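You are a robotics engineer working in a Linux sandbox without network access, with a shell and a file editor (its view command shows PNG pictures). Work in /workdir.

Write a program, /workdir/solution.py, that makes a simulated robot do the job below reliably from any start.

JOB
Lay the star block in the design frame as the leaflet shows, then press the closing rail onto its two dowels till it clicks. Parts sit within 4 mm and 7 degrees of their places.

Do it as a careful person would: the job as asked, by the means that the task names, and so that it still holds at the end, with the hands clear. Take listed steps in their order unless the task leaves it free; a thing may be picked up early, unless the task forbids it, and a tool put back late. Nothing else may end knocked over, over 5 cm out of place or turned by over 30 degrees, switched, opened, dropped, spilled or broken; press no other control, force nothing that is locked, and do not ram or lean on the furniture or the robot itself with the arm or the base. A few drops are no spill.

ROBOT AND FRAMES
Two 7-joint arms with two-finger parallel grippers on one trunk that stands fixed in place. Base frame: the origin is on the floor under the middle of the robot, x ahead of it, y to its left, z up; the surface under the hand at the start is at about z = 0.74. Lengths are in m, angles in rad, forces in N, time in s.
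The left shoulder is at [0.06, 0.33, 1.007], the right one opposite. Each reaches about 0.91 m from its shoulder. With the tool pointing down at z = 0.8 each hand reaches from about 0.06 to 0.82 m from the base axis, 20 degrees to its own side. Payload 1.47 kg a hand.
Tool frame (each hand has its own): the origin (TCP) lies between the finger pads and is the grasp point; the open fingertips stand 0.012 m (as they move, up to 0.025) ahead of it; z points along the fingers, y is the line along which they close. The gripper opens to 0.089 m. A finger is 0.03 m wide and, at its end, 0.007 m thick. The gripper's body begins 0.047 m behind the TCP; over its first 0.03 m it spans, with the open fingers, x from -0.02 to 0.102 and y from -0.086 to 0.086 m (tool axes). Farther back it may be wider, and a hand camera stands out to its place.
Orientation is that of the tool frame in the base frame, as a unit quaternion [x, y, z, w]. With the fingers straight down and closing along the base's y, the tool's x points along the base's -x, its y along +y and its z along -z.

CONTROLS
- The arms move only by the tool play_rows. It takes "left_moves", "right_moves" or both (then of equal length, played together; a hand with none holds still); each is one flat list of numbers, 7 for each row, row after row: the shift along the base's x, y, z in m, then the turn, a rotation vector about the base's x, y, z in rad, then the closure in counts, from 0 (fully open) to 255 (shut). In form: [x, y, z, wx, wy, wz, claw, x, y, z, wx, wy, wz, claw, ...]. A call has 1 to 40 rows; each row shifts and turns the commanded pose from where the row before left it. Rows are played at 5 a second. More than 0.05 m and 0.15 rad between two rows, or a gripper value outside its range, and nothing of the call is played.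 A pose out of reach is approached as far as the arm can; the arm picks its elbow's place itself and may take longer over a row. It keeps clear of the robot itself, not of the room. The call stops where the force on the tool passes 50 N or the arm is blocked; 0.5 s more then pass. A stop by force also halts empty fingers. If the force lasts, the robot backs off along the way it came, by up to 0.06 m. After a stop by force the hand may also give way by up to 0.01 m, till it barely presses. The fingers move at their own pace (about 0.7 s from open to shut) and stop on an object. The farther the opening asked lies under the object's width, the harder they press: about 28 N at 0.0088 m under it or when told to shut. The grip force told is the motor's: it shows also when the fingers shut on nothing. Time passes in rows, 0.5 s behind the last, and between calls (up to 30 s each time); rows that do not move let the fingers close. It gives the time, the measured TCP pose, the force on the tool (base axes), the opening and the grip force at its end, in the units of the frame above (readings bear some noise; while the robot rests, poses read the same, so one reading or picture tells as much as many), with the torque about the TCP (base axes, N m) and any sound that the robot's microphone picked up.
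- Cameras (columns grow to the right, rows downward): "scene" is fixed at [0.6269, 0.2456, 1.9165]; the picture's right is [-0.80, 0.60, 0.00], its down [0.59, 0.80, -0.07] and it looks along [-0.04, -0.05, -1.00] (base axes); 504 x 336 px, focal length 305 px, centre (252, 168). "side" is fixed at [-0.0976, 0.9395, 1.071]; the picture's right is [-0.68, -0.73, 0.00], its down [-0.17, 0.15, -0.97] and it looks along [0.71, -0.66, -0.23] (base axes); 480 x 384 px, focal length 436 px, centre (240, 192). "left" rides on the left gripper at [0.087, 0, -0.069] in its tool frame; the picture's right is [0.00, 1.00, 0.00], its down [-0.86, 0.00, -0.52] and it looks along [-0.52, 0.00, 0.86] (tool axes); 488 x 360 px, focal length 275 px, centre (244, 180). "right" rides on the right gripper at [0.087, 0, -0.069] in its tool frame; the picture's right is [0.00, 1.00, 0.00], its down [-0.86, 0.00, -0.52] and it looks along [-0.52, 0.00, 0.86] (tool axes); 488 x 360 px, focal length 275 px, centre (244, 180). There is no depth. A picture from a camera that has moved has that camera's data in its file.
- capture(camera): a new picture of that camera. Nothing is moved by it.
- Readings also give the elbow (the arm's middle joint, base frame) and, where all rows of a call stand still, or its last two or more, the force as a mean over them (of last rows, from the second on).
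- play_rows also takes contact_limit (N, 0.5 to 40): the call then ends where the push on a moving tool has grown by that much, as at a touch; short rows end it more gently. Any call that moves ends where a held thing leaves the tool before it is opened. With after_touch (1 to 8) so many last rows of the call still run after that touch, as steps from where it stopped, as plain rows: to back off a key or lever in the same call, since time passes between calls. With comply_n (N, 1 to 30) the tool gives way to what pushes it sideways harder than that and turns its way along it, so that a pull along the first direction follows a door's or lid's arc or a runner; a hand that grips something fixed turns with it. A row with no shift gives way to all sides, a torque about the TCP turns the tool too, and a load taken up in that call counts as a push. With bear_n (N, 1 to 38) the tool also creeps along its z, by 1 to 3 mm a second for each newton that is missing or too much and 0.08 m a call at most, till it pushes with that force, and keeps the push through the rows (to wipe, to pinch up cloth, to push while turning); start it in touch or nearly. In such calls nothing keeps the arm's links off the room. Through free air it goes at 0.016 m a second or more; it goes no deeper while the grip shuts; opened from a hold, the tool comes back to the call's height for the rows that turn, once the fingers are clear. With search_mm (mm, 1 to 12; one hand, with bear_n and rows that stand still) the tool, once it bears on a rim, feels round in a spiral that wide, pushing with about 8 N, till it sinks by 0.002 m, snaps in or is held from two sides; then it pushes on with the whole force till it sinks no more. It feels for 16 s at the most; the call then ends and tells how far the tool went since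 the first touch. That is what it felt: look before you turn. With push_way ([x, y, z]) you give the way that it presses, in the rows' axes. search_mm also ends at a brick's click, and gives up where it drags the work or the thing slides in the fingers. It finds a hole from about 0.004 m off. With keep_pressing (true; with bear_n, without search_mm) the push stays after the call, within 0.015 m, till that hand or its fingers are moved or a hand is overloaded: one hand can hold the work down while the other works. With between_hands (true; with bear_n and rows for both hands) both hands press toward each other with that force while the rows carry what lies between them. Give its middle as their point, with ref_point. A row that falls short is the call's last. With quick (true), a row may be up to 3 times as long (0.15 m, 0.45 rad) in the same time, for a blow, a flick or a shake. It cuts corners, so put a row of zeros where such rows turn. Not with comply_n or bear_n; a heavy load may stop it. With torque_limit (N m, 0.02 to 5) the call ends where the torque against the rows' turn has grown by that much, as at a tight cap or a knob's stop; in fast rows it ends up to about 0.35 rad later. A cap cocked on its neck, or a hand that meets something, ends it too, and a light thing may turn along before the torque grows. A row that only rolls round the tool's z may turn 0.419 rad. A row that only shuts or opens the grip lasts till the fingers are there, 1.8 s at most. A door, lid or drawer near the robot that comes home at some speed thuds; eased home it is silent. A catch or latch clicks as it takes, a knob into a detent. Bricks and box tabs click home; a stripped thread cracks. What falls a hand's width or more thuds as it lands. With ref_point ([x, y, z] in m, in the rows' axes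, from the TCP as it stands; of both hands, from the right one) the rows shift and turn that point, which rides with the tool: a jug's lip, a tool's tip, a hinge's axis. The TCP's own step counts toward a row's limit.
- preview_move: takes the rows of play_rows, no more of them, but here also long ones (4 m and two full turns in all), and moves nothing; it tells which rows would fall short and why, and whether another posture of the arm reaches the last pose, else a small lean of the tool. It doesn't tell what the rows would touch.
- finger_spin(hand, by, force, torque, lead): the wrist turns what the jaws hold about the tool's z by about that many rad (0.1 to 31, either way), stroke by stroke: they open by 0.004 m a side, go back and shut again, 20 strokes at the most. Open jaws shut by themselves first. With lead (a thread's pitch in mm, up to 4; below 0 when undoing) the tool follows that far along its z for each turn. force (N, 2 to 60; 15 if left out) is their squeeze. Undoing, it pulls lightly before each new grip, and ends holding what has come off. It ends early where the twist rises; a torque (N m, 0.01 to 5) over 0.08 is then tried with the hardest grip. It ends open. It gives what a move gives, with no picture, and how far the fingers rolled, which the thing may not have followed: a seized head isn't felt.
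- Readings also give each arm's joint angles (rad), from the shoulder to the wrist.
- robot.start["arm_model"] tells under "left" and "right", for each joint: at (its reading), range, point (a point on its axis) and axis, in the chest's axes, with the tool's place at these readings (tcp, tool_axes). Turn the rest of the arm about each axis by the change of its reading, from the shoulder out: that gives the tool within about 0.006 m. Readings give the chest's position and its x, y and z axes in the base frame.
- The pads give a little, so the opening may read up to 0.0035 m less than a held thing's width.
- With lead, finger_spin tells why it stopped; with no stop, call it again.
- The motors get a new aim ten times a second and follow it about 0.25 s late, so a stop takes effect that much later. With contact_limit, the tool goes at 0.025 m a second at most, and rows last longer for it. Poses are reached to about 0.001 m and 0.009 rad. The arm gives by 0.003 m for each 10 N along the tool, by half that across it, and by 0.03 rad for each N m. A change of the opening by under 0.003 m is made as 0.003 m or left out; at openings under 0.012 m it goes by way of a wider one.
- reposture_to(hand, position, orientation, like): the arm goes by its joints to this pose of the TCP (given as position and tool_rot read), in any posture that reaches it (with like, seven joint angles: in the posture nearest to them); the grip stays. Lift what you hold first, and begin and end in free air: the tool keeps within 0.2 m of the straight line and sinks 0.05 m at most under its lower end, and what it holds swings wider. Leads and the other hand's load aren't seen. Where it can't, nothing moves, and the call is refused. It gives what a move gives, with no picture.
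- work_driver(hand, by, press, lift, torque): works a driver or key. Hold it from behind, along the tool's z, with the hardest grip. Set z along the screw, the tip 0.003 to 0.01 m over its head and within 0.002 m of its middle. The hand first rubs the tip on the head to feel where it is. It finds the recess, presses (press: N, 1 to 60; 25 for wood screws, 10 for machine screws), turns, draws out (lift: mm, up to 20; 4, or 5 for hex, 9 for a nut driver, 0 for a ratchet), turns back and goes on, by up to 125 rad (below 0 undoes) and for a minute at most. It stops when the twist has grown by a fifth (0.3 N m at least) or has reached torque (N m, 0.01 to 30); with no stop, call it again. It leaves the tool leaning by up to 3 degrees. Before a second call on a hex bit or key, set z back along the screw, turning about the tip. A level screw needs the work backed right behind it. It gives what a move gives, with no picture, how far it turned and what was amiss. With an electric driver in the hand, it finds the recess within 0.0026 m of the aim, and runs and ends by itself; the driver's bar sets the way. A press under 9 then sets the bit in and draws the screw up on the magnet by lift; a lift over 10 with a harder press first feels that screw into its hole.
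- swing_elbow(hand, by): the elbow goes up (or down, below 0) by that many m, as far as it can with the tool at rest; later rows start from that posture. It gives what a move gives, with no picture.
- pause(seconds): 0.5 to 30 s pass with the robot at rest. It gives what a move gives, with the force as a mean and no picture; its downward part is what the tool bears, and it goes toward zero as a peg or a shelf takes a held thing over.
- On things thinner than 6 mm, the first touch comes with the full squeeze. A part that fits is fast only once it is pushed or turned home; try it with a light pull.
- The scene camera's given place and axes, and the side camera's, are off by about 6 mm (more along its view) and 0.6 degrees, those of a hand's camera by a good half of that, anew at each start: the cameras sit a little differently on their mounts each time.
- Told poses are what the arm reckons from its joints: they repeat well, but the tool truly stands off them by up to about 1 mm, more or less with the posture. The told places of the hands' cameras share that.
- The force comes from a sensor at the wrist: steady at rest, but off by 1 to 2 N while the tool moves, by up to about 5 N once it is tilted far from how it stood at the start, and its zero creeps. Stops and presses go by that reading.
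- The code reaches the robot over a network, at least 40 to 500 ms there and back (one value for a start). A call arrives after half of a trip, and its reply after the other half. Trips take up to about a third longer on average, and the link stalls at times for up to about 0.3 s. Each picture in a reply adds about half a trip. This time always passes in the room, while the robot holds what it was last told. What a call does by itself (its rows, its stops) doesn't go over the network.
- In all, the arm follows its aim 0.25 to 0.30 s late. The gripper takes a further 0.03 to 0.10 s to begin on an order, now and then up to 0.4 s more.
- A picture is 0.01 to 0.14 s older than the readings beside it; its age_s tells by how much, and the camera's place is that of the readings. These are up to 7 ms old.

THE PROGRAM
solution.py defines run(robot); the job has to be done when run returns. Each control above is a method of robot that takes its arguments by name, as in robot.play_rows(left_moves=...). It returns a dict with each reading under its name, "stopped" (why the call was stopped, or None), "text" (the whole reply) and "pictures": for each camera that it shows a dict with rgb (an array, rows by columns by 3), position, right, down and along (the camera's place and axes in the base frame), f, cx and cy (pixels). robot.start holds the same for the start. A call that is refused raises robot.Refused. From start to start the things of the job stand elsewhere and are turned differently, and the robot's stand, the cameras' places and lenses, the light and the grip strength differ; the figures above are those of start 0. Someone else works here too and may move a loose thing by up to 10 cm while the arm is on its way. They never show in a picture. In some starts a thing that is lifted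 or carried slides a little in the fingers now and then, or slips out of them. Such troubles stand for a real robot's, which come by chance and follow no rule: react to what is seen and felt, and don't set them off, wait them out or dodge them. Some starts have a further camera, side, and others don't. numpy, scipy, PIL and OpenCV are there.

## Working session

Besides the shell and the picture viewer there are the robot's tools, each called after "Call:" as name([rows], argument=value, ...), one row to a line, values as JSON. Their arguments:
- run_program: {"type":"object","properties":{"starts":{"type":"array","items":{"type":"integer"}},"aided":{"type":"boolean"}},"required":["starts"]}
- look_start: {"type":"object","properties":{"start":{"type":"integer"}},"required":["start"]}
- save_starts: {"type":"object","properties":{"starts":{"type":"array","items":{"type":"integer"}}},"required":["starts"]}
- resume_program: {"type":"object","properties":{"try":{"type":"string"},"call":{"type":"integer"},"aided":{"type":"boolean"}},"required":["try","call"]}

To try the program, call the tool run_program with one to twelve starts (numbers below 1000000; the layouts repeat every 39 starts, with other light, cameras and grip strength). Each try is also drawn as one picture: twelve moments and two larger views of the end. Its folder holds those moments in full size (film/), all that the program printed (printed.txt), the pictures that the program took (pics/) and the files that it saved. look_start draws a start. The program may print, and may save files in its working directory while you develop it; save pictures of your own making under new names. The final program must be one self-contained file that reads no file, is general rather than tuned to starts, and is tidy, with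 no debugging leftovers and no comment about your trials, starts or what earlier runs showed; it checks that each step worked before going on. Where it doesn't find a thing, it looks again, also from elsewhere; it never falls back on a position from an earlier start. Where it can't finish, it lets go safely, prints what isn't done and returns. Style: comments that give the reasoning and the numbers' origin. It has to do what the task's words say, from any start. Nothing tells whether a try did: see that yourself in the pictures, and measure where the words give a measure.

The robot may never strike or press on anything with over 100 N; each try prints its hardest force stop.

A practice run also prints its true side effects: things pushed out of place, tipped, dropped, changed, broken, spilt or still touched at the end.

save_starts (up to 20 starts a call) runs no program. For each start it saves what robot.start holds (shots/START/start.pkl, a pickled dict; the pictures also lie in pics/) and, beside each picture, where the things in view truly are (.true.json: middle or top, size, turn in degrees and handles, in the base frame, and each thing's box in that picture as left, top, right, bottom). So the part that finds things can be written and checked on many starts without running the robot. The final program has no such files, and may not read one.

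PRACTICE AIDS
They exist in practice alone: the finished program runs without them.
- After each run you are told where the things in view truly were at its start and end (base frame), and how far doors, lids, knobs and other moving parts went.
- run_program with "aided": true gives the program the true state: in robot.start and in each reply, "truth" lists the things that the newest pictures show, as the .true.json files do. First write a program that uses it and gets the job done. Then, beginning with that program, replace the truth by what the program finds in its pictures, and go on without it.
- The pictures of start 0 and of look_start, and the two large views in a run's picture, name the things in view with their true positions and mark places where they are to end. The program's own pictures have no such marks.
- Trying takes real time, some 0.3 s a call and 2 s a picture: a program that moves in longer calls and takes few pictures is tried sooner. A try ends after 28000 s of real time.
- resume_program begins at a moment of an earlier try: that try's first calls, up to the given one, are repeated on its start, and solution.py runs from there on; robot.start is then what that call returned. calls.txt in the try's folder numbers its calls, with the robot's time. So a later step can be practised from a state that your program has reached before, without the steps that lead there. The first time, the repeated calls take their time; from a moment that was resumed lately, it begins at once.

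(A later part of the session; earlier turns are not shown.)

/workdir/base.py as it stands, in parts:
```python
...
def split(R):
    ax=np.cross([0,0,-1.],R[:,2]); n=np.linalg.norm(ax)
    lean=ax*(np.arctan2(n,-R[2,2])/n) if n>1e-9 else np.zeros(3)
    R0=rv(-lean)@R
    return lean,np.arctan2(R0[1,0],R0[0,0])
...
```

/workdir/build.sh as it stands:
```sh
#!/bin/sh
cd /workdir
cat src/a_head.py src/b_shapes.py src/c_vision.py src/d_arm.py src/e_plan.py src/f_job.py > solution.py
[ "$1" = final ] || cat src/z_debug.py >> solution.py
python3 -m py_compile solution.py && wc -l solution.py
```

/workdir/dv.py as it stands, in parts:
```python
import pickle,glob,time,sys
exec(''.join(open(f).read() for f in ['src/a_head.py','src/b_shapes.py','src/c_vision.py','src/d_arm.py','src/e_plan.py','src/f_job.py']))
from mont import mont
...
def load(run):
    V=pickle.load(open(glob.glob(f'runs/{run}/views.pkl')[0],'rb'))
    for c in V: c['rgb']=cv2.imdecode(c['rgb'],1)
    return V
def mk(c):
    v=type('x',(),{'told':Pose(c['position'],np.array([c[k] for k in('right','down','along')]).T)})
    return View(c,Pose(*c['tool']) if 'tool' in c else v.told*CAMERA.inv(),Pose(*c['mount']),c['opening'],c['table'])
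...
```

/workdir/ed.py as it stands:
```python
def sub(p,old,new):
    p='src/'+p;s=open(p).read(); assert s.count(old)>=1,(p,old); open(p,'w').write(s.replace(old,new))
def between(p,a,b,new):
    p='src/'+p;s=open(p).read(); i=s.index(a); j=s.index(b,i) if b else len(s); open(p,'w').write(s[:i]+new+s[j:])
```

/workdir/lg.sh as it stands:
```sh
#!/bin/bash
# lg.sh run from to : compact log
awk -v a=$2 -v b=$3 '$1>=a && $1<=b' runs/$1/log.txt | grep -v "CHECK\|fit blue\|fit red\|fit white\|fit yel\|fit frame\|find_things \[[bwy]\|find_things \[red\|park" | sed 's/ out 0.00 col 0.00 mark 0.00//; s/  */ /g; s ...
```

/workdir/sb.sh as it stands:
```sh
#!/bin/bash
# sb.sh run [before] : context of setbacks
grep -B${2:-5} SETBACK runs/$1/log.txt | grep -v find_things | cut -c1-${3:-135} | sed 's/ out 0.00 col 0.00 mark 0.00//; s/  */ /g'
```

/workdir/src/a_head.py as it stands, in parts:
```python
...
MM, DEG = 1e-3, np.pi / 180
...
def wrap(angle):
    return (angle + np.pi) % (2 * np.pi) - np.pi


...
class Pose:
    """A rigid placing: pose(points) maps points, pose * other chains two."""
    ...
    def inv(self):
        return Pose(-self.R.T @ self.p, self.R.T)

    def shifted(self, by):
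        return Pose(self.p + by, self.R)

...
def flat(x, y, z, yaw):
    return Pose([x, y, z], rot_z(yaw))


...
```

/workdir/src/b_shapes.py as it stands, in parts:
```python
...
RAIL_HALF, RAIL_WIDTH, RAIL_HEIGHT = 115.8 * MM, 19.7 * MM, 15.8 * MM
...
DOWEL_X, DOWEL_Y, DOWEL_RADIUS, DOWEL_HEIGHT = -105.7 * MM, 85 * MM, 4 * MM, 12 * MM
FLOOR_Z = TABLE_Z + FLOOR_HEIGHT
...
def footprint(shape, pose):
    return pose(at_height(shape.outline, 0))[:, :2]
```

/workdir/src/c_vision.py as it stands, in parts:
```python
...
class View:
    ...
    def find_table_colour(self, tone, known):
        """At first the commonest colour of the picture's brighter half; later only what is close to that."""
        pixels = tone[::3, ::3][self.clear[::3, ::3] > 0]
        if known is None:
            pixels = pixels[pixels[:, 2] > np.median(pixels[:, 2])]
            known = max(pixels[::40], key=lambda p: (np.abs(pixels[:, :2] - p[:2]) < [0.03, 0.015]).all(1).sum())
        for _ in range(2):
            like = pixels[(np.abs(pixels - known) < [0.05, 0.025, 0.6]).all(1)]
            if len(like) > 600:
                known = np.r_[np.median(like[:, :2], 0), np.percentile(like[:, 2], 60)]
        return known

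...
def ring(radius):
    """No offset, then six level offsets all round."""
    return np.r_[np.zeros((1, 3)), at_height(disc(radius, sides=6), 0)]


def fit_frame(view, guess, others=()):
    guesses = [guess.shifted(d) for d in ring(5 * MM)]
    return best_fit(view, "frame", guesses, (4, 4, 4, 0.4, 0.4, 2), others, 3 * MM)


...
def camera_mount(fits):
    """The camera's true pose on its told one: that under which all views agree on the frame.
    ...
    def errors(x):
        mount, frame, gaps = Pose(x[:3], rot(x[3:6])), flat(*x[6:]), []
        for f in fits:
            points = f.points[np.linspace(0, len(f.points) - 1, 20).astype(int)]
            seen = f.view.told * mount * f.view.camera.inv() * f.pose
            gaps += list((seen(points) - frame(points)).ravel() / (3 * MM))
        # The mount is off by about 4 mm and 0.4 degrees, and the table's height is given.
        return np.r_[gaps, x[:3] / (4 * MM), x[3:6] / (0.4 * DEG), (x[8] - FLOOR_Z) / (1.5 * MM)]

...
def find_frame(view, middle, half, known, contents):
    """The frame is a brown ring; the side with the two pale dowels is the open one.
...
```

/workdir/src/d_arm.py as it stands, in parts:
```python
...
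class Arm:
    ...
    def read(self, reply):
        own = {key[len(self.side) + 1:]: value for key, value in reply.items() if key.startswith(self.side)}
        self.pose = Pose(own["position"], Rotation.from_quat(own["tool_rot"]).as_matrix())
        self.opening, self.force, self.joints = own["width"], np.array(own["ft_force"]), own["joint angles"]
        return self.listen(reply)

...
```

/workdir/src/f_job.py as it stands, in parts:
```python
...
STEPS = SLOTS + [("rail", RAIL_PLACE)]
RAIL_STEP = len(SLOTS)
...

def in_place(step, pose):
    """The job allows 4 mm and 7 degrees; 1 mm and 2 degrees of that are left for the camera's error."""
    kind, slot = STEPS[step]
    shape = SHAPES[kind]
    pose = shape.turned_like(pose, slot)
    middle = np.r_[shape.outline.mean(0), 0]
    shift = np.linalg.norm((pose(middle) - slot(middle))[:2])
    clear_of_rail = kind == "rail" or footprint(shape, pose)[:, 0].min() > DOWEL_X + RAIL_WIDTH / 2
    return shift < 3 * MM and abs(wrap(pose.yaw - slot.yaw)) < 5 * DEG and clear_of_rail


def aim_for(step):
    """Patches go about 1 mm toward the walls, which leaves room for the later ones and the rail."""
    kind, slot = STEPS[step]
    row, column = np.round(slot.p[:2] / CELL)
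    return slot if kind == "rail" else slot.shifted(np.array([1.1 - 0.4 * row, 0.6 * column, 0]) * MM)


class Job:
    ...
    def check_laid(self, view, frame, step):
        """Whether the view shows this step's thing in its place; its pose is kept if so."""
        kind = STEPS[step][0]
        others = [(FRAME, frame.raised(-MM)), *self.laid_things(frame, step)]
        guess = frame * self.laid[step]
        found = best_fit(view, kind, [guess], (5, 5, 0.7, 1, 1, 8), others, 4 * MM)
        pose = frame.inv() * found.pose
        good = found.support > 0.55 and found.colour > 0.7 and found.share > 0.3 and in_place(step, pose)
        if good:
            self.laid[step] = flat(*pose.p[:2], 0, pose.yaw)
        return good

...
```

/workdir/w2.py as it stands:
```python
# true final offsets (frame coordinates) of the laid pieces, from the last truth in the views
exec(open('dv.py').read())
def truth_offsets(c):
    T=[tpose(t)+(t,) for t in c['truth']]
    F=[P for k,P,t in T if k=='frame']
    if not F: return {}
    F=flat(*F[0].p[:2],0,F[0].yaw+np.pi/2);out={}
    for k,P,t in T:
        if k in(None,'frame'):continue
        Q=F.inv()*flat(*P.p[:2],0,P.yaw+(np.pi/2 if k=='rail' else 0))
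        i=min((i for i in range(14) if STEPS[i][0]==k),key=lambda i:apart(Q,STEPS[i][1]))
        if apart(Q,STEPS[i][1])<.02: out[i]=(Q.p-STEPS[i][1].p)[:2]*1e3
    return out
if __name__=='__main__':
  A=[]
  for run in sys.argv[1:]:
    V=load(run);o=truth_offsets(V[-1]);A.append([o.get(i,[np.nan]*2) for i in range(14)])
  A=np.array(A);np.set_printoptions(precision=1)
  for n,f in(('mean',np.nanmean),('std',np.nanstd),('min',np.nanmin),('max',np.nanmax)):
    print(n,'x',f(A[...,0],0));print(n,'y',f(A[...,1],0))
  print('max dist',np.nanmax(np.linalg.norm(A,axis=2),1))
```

```bash
cd /workdir && awk '$1>=494 && $1<=561' runs/016_start41/log.txt | grep "look\|fit frame\|fit_frame\|CHECK \(9\|12\|8\)\|fit yellow" | cut -c1-110 | sed 's/  */ /g; s/ out 0.00 col 0.00 mark 0.00//'; ./sb.sh 016_start49 7 | head -30; ./sb.sh 016_start59 7 | tail -9
```

```text
 494.4 look 96 right
 494.4 fit frame [608.7 19.2 760.5] y-0.2 t0.2 sup 0.88 share 0.00 n 93
 494.4 CHECK 12 True [ 1.7 -1.2 0. ] y-0.4 t0.0
 503.4 look 97 left
 503.4 fit frame [607.5 18.7 759.5] y0.1 t0.1 sup 0.78 share 0.00 n 241
 503.4 fit yellow [608.5 18.6 759.4] y-0.2 t0.1 sup 0.91 out 0.90 col 0.92 mark 1.00 share 1.00 n 92
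 503.4 CHECK 8 True [ 1. -0.1 0. ] y-0.4 t0.0
 503.4 CHECK 9 True [1.5 0.5 0. ] y0.2 t0.0
 503.4 CHECK 12 True [ 1.4 -1.2 0. ] y-0.1 t0.0
 509.3 look 98 left
 511.8 look 99 left
 518.4 look 100 left
 521.7 look 101 left
 521.7 fit frame [606.9 19.5 759.2] y-0.1 t0.3 sup 0.78 share 0.00 n 77
 523.4 look 102 left
 523.4 fit frame [606.9 18.7 760.3] y-0.0 t0.1 sup 0.67 share 0.00 n 62
 525.1 look 103 left
 525.1 fit frame [606.9 18.9 759.9] y0.0 t0.1 sup 0.85 share 0.00 n 63
 531.9 look 104 left
 531.9 fit frame [607.5 19. 759.4] y0.1 t0.1 sup 0.89 share 0.00 n 122
 551.2 look 105 left
 551.2 fit frame [606.1 18.7 759.7] y0.1 t0.0 sup 0.89 share 0.00 n 169
 551.2 fit yellow [608.7 18.6 759.6] y-0.3 t0.4 sup 0.91 out 0.89 col 0.93 mark 1.00 share 1.00 n 92
 551.2 CHECK 8 True [ 2.5 -0. 0. ] y-0.4 t0.0
 551.2 CHECK 9 False 
 551.2 CHECK 12 False 
 555.2 look 106 left
 555.2 fit frame [606.2 18.8 759.5] y-0.0 t0.2 sup 0.80 share 0.00 n 178
 555.2 CHECK 9 True [2.9 0.1 0. ] y0.1 t0.0
 555.2 CHECK 12 False 
 560.5 look 107 left
 560.5 fit frame [605.7 18.8 759.6] y0.1 t0.0 sup 0.84 out 0.00 col 0.03 mark 0.00 share 0.01 n 178
 560.5 CHECK 12 False 
 345.1 move left [624.1 548.1 872. ] y-0.3 t5.1 err [-0.4 0. -0.3] 0.1 w 28.7
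 345.1 look 70 left
 345.1 PICK blue left cost 0.0 pitch 5 twist -21>12 roll 0 [632. 545. 741.8] y15.0 t0.3 to [470.6 134.5 758.8] y1.9 t0.0
 347.8 move left [628.6 545.3 807.4] y0.0 t5.1 err [ 0.3 -0.1 -0.3] 0.2 w 28.7
 347.8 look 71 left
 347.8 fit_loose blue [627.3 568.3 742. ] y4.7 t17.2 sup 0.12 share 0.82 n 94
 347.8 SETBACK the blue part has moved
--
 382.4 slid [-0.2 0.1 1.8]
 385.2 move left [467.1 142.9 887.3] y-58.1 t5.3 err [-0.8 -0.4 -0.3] 0.0 w 20.8
 385.2 look 80 left
 385.2 fit frame [534.9 72.9 760.2] y1.9 t0.1 sup 0.91 share 0.14 n 130
 385.2 fit blue [470.4 135.3 760.9] y1.1 t0.7 sup 0.80 out 0.94 col 0.94 mark 1.00 share 1.00 n 87
 385.2 CHECK 9 True [1.3 0.9 0. ] y-0.8 t0.0
 385.2 LAY 10 blue loose rwr
 385.2 SETBACK no blue part is to be seen within reach
--
 445.3 PICK blue right cost 0.0 pitch 5 twist -4>-7 roll 0 [271.3 240.7 742.5] y35.6 t0.2 to [474.8 7.4 758.8] y1.9 t0.0
 447.6 move right [270.1 237.7 808.1] y65.6 t5.0 err [0.6 0.2 1. ] 0.3 w 28.7
 447.6 look 88 right
 447.6 fit_loose blue [271.2 240.2 741.4] y36.0 t0.4 sup 0.82 out 0.95 col 0.93 mark 1.00 share 0.90 n 82
 451.2 feel free [-0.1 0.3 0.2] F [-0.1 0. 0.2] w 28.7
 452.7 grip w 13.9 [-0.1 0.1 0.3]
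 453.9 STOP stopped in row 4 (right hand): the held thing left the tool; the commanded pose is now the measured one [270.1 240. 828.
 453.9 SETBACK stopped in row 4 (right hand): the held thing left the tool; the commanded pose is now the measured one
--
 309.6 look 55 right
 309.6 fit_loose white [ 522.3 -261.6 745.7] y-139.0 t8.8 sup 0.86 out 1.00 col 0.99 mark 1.00 share 0.74 n 61
 313.3 feel free [1.1 0.3 0.9] F [ 0.1 0. -0.1] w 28.8
 314.9 grip w 14.0 [ 0. -0.1 0. ]
 316.6 move right [ 524.1 -265.2 832.3] y101.0 t25.0 err [ 0.5 -0.6 -0.1] 0.1 w 14.0
 316.6 look 56 right
 316.6 fit_held white [ 524.3 -262.1 791.3] y-140.5 t0.6 sup 0.74 out 1.00 col 1.00 mark 1.00 share 0.28 n 41
 325.1 SETBACK the right hand fell short of its aim
```

```bash
cd /workdir && cat > w3.py <<'E'
src=open('w2.py').read().split("if __name__")[0];exec(src)
import re
for run in sys.argv[1:]:
    V=load(run);o=truth_offsets(V[-1])
    first={};pre={};post={};rail=False
    for l in open(f'runs/{run}/log.txt'):
        if 'PICK rail' in l: rail=True
        m=re.search(r'CHECK (\d+) True \[([^\]]*)\] y(\S+)',l)
        if m:
            i=int(m[1]);v=(STEPS[i][1].R@np.array(m[2].split(),float))[:2];first.setdefault(i,v);(post if rail else pre)[i]=v
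    f=lambda D,ids,k:np.mean([D[i][k] for i in ids if i in D])
    print(run[4:].ljust(8),'true x far/mid/near %4.1f %4.1f %4.1f'%tuple(f(o,ids,0) for ids in(range(4),range(4,9),range(9,13))),'| near',' '.join('%4.1f'%o[i][0] for i in range(9,13)),'| err first/pre/post x',' '.join('%4.1f'%(f(D,range(13),0)-f(o,range(13),0)) for D in(first,pre,post)),'y',' '.join('%4.1f'%(f(D,range(13),1)-f(o,range(13),1)) for D in(first,pre,post)),'rail x %.1f'%o[13][0])
E
python3 w3.py $(cd runs; ls -d 015_* 016_*); cat start0/pics/000_scene.json | head -c 600; ls shots/0/* | head
```

```text
start0   true x far/mid/near  0.0  0.8  1.1 | near  1.4 -0.2  1.6  1.5 | err first/pre/post x -0.0 -0.0 -0.0 y  0.3  0.5  0.4 rail x -0.3
start16  true x far/mid/near  0.6  0.6  1.3 | near  0.6  1.6  1.7  1.5 | err first/pre/post x -0.2 -0.2 -0.2 y -0.2 -0.2 -0.4 rail x -0.3
start17  true x far/mid/near  0.1  1.6  1.4 | near  1.6  0.6  1.7  1.5 | err first/pre/post x -0.4 -0.4 -0.4 y -0.1 -0.2 -0.1 rail x -0.3
start18  true x far/mid/near  0.9  1.6  1.8 | near  2.8  2.3  1.7  0.4 | err first/pre/post x -0.8 -0.9 -0.4 y  0.5  0.3  0.3 rail x 0.6
start30  true x far/mid/near  0.4  1.4  2.1 | near  2.5  1.7  2.4  1.8 | err first/pre/post x -0.5 -0.7 -0.1 y -0.2 -0.3 -0.0 rail x -0.3
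start5   true x far/mid/near -0.2  0.8  1.5 | near  2.2  1.8  1.5  0.5 | err first/pre/post x -0.2 -0.3 -0.2 y  0.3  0.4  0.3 rail x -0.4
start41  true x far/mid/near  0.7  1.4  1.9 | near  1.6  1.6  2.9  1.5 | err first/pre/post x -0.8 -0.7  0.7 y  0.1  0.1  0.3 rail x 0.7
start42  true x far/mid/near  0.7  1.4  1.4 | near  1.4  1.8  1.6  0.8 | err first/pre/post x -0.3 -0.4 -0.4 y  0.4  0.2  0.1 rail x -0.3
start43  true x far/mid/near -0.3  0.2  1.1 | near  1.6  0.6  1.7  0.5 | err first/pre/post x  0.3  0.2  0.1 y -0.2 -0.4 -0.5 rail x -0.3
start45  true x far/mid/near  0.2  0.9  1.6 | near  1.7  0.9  2.5  1.4 | err first/pre/post x -0.3 -0.6 -0.8 y  0.2  0.1  0.1 rail x 0.2
start46  true x far/mid/near  1.2  1.7  1.4 | near  0.8  1.0  2.3  1.7 | err first/pre/post x -0.6 -0.7 -0.6 y  0.3  0.5  0.5 rail x 0.3
start48  true x far/mid/near -0.0  0.8  1.5 | near  1.9  1.1  1.6  1.4 | err first/pre/post x -0.2  0.3  0.5 y  0.5  0.4  0.4 rail x -0.5
start49  true x far/mid/near  0.9  1.8  2.3 | near  1.8  3.3  3.4  0.7 | err first/pre/post x -0.8 -0.9 -0.6 y  0.3  0.4  0.2 rail x 0.6
start50  true x far/mid/near  0.2  0.8  1.8 | near  2.3  0.8  2.8  1.2 | err first/pre/post x -0.4 -0.2 -0.0 y -0.1  0.0 -0.1 rail x -0.4
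start52  true x far/mid/near  0.0  1.0  2.3 | near  2.9  0.7  2.4  3.4 | err first/pre/post x -0.5 -0.7 -0.4 y  0.3  0.3  0.1 rail x 0.1
start54  true x far/mid/near  0.7  1.6  2.7 | near  3.1  2.8  2.5  2.5 | err first/pre/post x -1.0 -1.3 -0.9 y -0.2 -0.1 -0.3 rail x 0.5
start58  true x far/mid/near  0.2  1.0  1.9 | near  1.7  2.5  2.7  0.5 | err first/pre/post x -0.3 -0.5 -0.4 y -0.3 -0.2 -0.1 rail x -0.3
start59  true x far/mid/near -0.1  0.7  1.3 | near  1.3  1.8  1.6  0.5 | err first/pre/post x -0.2 -0.6 -0.7 y  0.0 -0.2 -0.4 rail x -0.4
{"position": [0.6269, 0.2456, 1.9165], "right": [-0.8037, 0.5951, 0.0], "down": [0.5937, 0.8019, -0.0667], "along": [-0.0397, -0.0536, -0.9978], "f": 305.4, "cx": 252.0, "cy": 168.0, "age_s": 0.127}shots/0/start.pkl

shots/0/pics:
000_left.json
000_left.png
000_left.true.json
000_right.json
000_right.png
000_right.true.json
000_scene.json
```

```bash
cd /workdir && ./lg.sh 016_start59 285 400 150 | head -60; grep park runs/016_start59/log.txt | head -12
```

```text
 286.9 move left [669.2 186.3 808. ] y-92.5 t2.8 w 14.0
[52] 286.9 fit_held white [669.3 186.2 772.4] y-92.5 t1.2 sup 0.82 out 1.00 col 0.85 mark 0.99
 290.6 feel TOUCH [-0.4 -0.3 4.9] F [0.4 0.2 0.2] w 14.0
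 293.4 feel free [-0.1 -0.6 0.6] F [ 0.1 -0.8 -0.5] w 14.0
 293.4 slid [ 0.6 -0.1 3. ]
 296.5 move left [677.8 193.4 886.5] y-92.4 t3.0 w 20.8
[53] 296.5 LAY 6 white loose brwrbywr
 301.8 move left [ 330. 560. 1050.] y40.4 t0.0 w 20.8
 306.6 move right [ 510. -283.8 871.8] y102.0 t18.8 w 28.8
[54] 306.6 PICK white right cost 0.6 pitch 25 twist 94>-62 roll 0 [ 522.1 -261.6 745.9] y-138.9 t8.9 to [695.8 32.8 759.3] y87.7 t0.0
 309.6 move right [ 518.2 -270.1 813. ] y102.1 t18.0 w 28.8
[55] 309.6 fit_loose white [ 522.3 -261.6 745.7] y-139.0 t8.8 sup 0.86 out 1.00 col 0.99 mark 1.00
 313.3 feel free [1.1 0.3 0.9] F [ 0.1 0. -0.1] w 28.8
 314.9 grip w 14.0 [ 0. -0.1 0. ]
 316.6 move right [ 524.1 -265.2 832.3] y101.0 t25.0 w 14.0
[56] 316.6 fit_held white [ 524.3 -262.1 791.3] y-140.5 t0.6 sup 0.74 out 1.00 col 1.00 mark 1.00
 325.1 SETBACK the right hand fell short of its aim
 325.1 FREE
 326.5 move right [679.5 17.6 833.9] y-21.6 t25.0 w 14.0
 331.1 move right [ 518.2 -260.8 833.8] y103.5 t18.1 w 14.0
 335.5 feel TOUCH [ 0.9 -0.4 1.4] F [ 0.1 0. -0.2] w 14.0
 338.8 move right [ 517.9 -289.1 870.7] y103.8 t18.1 w 20.8
[57] 344.6 move right [ 330. -560. 1050.] y-40.4 t0.0 w 20.8
 346.8 INSPECT
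 350.6 move left [653.7 121.3 923.5] y-19.4 t20.0 w 88.5
[58] 350.6 LAY 6 white loose brrbyrww
 356.0 move left [ 486.7 -259. 867.4] y28.2 t20.0 w 29.3
[59] 356.0 PICK white left cost 1.0 pitch 15 twist 80>-82 roll 0 [ 523.5 -260.5 745.1] y-138.1 t9.2 to [695.8 32.8 759.3] y87.7 t0.0
 358.6 move left [ 506.9 -257.6 810.2] y28.0 t20.0 w 29.3
[60] 358.6 fit_loose white [ 523.6 -260.7 744. ] y-138.2 t9.6 sup 0.89 out 1.00 col 1.00 mark 1.00
 362.5 feel free [-0.2 -0.7 0.1] F [0.5 0. 0.1] w 29.3
 364.2 grip w 14.0 [0.4 0.1 0. ]
 365.8 move left [ 517.6 -257.4 830.1] y27.8 t19.4 w 14.0
[61] 365.8 fit_held white [ 523.1 -260.5 791.8] y-137.5 t10.1 sup 0.72 out 0.96 col 0.99 mark 0.88
 371.2 move left [692.9 36.6 832.2] y-108.2 t14.0 w 13.5
[62] 371.2 fit_held white [693.8 35.5 793.6] y85.9 t1.5 sup 0.82 out 0.95 col 0.91 mark 0.82
 373.3 move left [691.6 38.3 809.3] y-106.2 t14.6 w 13.5
[63] 373.3 fit_held white [692.4 36.9 771.1] y87.9 t1.4 sup 0.86 out 0.93 col 0.93 mark 0.81
 375.3 move left [691.3 37.8 809.3] y-106.8 t13.1 w 13.5
[64] 375.3 fit_held white [693.1 37.6 772.3] y87.6 t1.4 sup 0.87 out 0.96 col 0.91 mark 0.83
 378.9 feel TOUCH [ 0.7 -1. 5.6] F [ 0.4 -0.2 0.7] w 13.5
 381.0 feel free [-0.2 0.3 -0.7] F [ 0.6 -0.2 0.1] w 13.5
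 381.0 slid [0.4 0.2 2.4]
 384.1 move left [696.8 57.6 885.9] y-106.6 t14.1 w 20.8
[65] 384.1 LAY 7 red loose brrbyrw
 389.8 move left [ 330. 560. 1050.] y40.4 t0.0 w 20.8
 397.5 move right [ 676.2 -203. 874.1] y110.8 t14.7 w 28.8
[66] 397.5 PICK red right cost 0.3 pitch 15 twist 97>-20 roll 0 [ 669.7 -179.5 750.7] y6.0 t1.0 to [670.6 60.1 759.3] y-92.3 t0.0
   0.0   park right  [ 1.4 -0.5 -0.9  2.2 -0.4  1.3 -2.4]
  18.4   park left  [ 0.3 -0.  -0.4  2.  -0.   0.6  0. ]
  69.8   park right  [ 0.5  0.8  0.4  1.  -0.3  1.4 -1.8]
 195.2   park left  [ 0.6  0.8 -0.5  1.2  0.2  1.   0.4]
 228.4   park right  [-0.2  1.1  1.1  1.4 -0.9  0.6 -0.1]
 296.5   park left  [-0.1  0.7  0.4  1.4 -0.2  1.1 -1.3]
 338.8   park right  [ 1.8 -1.6 -1.3  2.1 -1.3  1.6 -1. ]
 384.1   park left  [-0.1  1.   0.9  1.1 -0.5  1.2 -1.3]
 426.2   park right  [ 1.1  0.8 -0.8  1.3  0.6  0.9  0.1]
 520.3   park left  [ 0.7  0.6 -0.3  1.6  0.1  1.   0.3]
 538.9   park right FLIPPED [ 0.1  0.8  0.1  1.6  0.4 -0.1 -0.5]
 589.0   park right  [ 0.1  0.8  0.7  1.3 -0.4  1.  -0.8]
```

```bash
cd /workdir && python3 - <<'E'
from ed import *
sub('c_vision.py','''def fit_frame(view, guess, others=()):
    guesses = [guess.shifted(d) for d in ring(5 * MM)]
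''','''def fit_frame(view, guess, others=(), depths=(0,)):
    """The frame's edges run side by side, so a fit must start within 3 mm; depths (mm) shift it along the view."""
    guesses = [guess.shifted(d + depth * MM * view.camera.R[:, 2]) for d in ring(5 * MM) for depth in depths]
''')
sub('c_vision.py','''        # The mount is off by about 4 mm and 0.4 degrees, and the table's height is given.
        return np.r_[gaps, x[:3] / (4 * MM), x[3:6] / (0.4 * DEG), (x[8] - FLOOR_Z) / (1.5 * MM)]''',
'''        # The mount is off by about 4 mm, more along its view, and 0.4 degrees; the table's height is given.
        return np.r_[gaps, x[:3] / MM / [4, 4, 7], x[3:6] / (0.4 * DEG), (x[8] - FLOOR_Z) / (1.5 * MM)]''')
sub('f_job.py','''        for _ in range(2):
            fits = [f for f in (fit_frame(view, frame) for view in views) if f.support > 0.5 and len(f.points) > 50]
''','''        for depths in ((0, 7, -7, 14, -14), (0,)):   # the second round starts from the first one's mount
            fits = [fit_frame(view, frame, depths=depths) for view in views]
            fits = [found for found in fits if found.support > 0.5 and len(found.points) > 50]
''')
sub('f_job.py','''def in_place(step, pose):
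    """The job allows 4 mm and 7 degrees; 1 mm and 2 degrees of that are left for the camera's error."""
''','''def in_place(step, pose, closed):
    """The job allows 4 mm and 7 degrees. Until the rail has closed the frame,
    1 mm and 2 degrees of that are left for the camera's error, and its place must be free."""
''')
sub('f_job.py','''    clear_of_rail = kind == "rail" or footprint(shape, pose)[:, 0].min() > DOWEL_X + RAIL_WIDTH / 2
    return shift < 3 * MM and abs(wrap(pose.yaw - slot.yaw)) < 5 * DEG and clear_of_rail
''','''    turn = abs(wrap(pose.yaw - slot.yaw))
    if closed:
        return shift < 4 * MM and turn < 7 * DEG
    return shift < 3 * MM and turn < 5 * DEG and footprint(shape, pose)[:, 0].min() > DOWEL_X + RAIL_WIDTH / 2
''')
sub('f_job.py','''        good = found.support > 0.55 and found.colour > 0.7 and found.share > 0.3 and in_place(step, pose)
''','''        seen = found.support > 0.55 and found.colour > 0.7 and found.share > 0.3
        good = seen and in_place(step, pose, RAIL_STEP in self.laid)
''')
sub('f_job.py','''np.array([1.1 - 0.4 * row, 0.6 * column, 0])''','''np.array([0.85 - 0.25 * row, 0.6 * column, 0])''')
E
cat > w4.py <<'E'
# calibration replay with extra mount errors
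exec(open('dv.py').read())
import re
rng=np.random.default_rng(0)
for run in sys.argv[1:]:
    V=load(run);L=open(f'runs/{run}/log.txt').read()
    m=re.search(r'SURVEY frame \[([^\]]*)\] y(\S+)',L);frame0=flat(*np.array(m[1].split(),float)*MM,float(m[2])*DEG)
    for lo in(5,9):
      for extra in (0,1):
        ex=Pose(rng.normal(0,1,3)*[2,2,0]*MM+[0,0,rng.choice([-8,8])*MM]) if extra else Pose()
        views=[mk(c) for c in V[lo:lo+4]]
        for v in views: v.told=v.told*ex;v.camera=v.told
        frame=frame0;t=time.process_time();s=''
        for depths in ((0, 7, -7, 14, -14), (0,)):
            fits = [fit_frame(view, frame, depths=depths) for view in views];s+=' '+'/'.join('%.2f'%f.support for f in fits)
            fits = [found for found in fits if found.support > 0.5 and len(found.points) > 50]
            if len(fits)<3: s+=' FAIL';break
            mount, frame, worst = camera_mount(fits)
            for view in views: view.camera = view.told * mount
        print(run[4:],lo,(ex.p*1e3).round(0),s,((ex*mount).p*1e3).round(1),'worst %.1f'%(worst*1e3),'%.0fs'%(time.process_time()-t))
E
python3 w4.py 016_start58 016_start59 016_start54 016_start48 2>&1 | tail -20
```

```text
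start58 5 [0. 0. 0.]  0.87/0.94/0.85/0.86 0.87/0.94/0.85/0.87 [1.4 1.1 1.1] worst 1.2 1s
start58 5 [ 0. -0. -8.]  0.87/0.94/0.85/0.86 0.87/0.94/0.85/0.87 [1.4 1.1 0.9] worst 1.2 1s
start58 9 [0. 0. 0.]  0.92/0.91/0.90/0.89 0.93/0.91/0.90/0.89 [ -0.8   1.6 -11.1] worst 1.2 1s
start58 9 [-1.  1. -8.]  0.93/0.91/0.90/0.89 0.93/0.91/0.90/0.89 [ -0.9   1.7 -11.3] worst 1.1 1s
start59 5 [0. 0. 0.]  0.65/0.94/0.94/0.88 0.83/0.94/0.94/0.88 [ 4.1 -2.5  0.8] worst 1.1 4s
start59 5 [ 2. -1. -8.]  0.83/0.94/0.94/0.88 0.83/0.94/0.94/0.88 [ 4.3 -2.6  0.6] worst 1.1 1s
start59 9 [0. 0. 0.]  0.95/0.91/0.90/0.86 0.95/0.91/0.90/0.86 [ -1.1   0.9 -10.7] worst 1.1 0s
start59 9 [ 0. -5.  8.]  0.95/0.91/0.90/0.86 0.95/0.91/0.90/0.86 [ -1.1   0.4 -10.4] worst 1.2 1s
start54 5 [0. 0. 0.]  0.87/0.94/0.93/0.94 0.87/0.94/0.93/0.94 [ 1.2  1.7 -5.7] worst 1.4 1s
start54 5 [-2. -1. -8.]  0.87/0.94/0.93/0.94 0.87/0.94/0.93/0.94 [ 1.   1.6 -5.8] worst 1.5 1s
start54 9 [0. 0. 0.]  0.93/0.92/0.89/0.87 0.93/0.92/0.89/0.88 [-0.4 -1.6  8.5] worst 1.3 0s
start54 9 [1. 2. 8.]  0.93/0.92/0.89/0.88 0.93/0.92/0.89/0.88 [-0.3 -1.5  8.6] worst 1.4 0s
start48 5 [0. 0. 0.]  0.88/0.91/0.87/0.88 0.88/0.91/0.87/0.88 [-0.3  0.2 -3.6] worst 1.2 0s
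start48 5 [ 3. -1. -8.]  0.88/0.91/0.87/0.88 0.88/0.91/0.87/0.88 [-0.1  0.1 -3.7] worst 1.3 0s
start48 9 [0. 0. 0.]  0.91/0.91/0.87/0.87 0.91/0.91/0.87/0.87 [ 2.6  0.7 -1.8] worst 1.3 1s
start48 9 [ 0. -1.  8.]  0.91/0.91/0.87/0.87 0.91/0.91/0.87/0.87 [ 2.6  0.5 -1.6] worst 1.4 1s
```

```bash
cd /workdir && cat > w5.py <<'E'
# survey replay with extra mount errors
exec(open('dv.py').read())
import re
for run in sys.argv[1:]:
    V=load(run);L=open(f'runs/{run}/log.txt').read()
    ms=re.findall(r'MOUNT \[([^\]]*)\] \[[^\]]*\] \[([^\]]*)\] y(\S+)',L);true=flat(*np.array(ms[1][1].split(),float)*MM,float(ms[1][2])*DEG)
    mounts={'right':np.array(ms[1][0].split(),float)*MM,'left':np.array(ms[-1][0].split(),float)*MM};s=''
    for ex in ([4,0,16],[0,4,-16]):
        views=[mk(c) for c in V[:5]]
        for v,c in zip(views,V): v.camera=v.told*Pose(mounts[c['side']]+np.array(ex)*MM)
        fits=list(filter(None,(find_frame(view, view.camera.p, 0.4, None, lambda f:[]) for view in views)))
        f=max(fits,key=lambda f: f.support * min(len(f.points), 200))
        d=true.inv()*f.pose;frame=flat(*f.pose.p[:2],FLOOR_Z,f.pose.yaw)
        s+=' | sup %.2f %s y%.0f'%(f.support,(d.p*1e3).round(0),d.yaw/DEG)
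        views=[mk(c) for c in V[5:9]]
        for v in views: v.told=v.told*Pose(mounts['right']+np.array(ex)*MM);v.camera=v.told
        for depths in ((0, 7, -7, 14, -14), (0,)):
            fits = [fit_frame(view, frame, depths=depths) for view in views]
            fits = [found for found in fits if found.support > 0.5 and len(found.points) > 50]
            if len(fits)<3: s+=' FAIL';break
            mount, frame, worst = camera_mount(fits)
            for view in views: view.camera = view.told * mount
        s+=' cal %d %.1f %.1f'%(len(fits),worst*1e3,np.linalg.norm(frame.p-true.p)*1e3)
    print(run[4:],s)
E
python3 w5.py $(cd runs; ls -d 016_*) 2>&1 | tail -20
```

```text
start41  | sup 0.89 [  2.  -4. -18.] y-0 cal 4 1.5 0.2 | sup 0.88 [-3. -0. 13.] y-0 cal 4 1.4 0.6
start42  | sup 0.76 [ -2.  -4. -15.] y-0 cal 4 0.9 0.5 | sup 0.82 [-0.  2. 12.] y-0 cal 4 1.0 0.4
start43  | sup 0.86 [ -6.  -1. -16.] y0 cal 4 0.9 0.6 | sup 0.87 [-7.  4. 14.] y0 cal 4 0.8 0.3
start45  | sup 0.92 [  2.  -2. -17.] y-0 cal 4 1.1 0.7 | sup 0.91 [-3.  1. 14.] y-0 cal 4 1.1 0.1
start46  | sup 0.88 [  0.  -2. -17.] y-0 cal 4 1.2 0.3 | sup 0.89 [-2.  0. 13.] y0 cal 4 1.1 0.5
start48  | sup 0.84 [ -2.  -4. -13.] y0 cal 4 1.3 0.1 | sup 0.84 [-7.  0. 17.] y0 cal 4 1.1 0.7
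start49  | sup 0.92 [ -4.  -3. -15.] y-0 cal 4 0.8 0.3 | sup 0.91 [-6.  2. 16.] y-0 cal 4 0.8 0.6
start50  | sup 0.90 [ -0.  -5. -18.] y-0 cal 4 1.4 0.0 | sup 0.89 [-6. -1. 13.] y-0 cal 4 1.2 0.8
start52  | sup 0.87 [ -0.  -2. -17.] y0 cal 4 1.3 0.2 | sup 0.87 [-2.  3. 13.] y0 cal 4 1.3 0.6
start54  | sup 0.88 [  0.  -3. -12.] y0 cal 4 1.2 0.1 | sup 0.88 [-3.  2. 19.] y0 cal 4 1.3 0.9
start58  | sup 0.88 [  2.  -4. -14.] y0 cal 4 1.2 0.4 | sup 0.89 [ 0. -0. 16.] y0 cal 4 1.2 0.5
start59  | sup 0.78 [ -2.  -3. -16.] y-0 cal 4 1.3 0.6 | sup 0.76 [-7. -1. 13.] y-0 cal 4 1.2 0.3
```

```bash
cd /workdir && ./build.sh
```

```text
1540 solution.py
```

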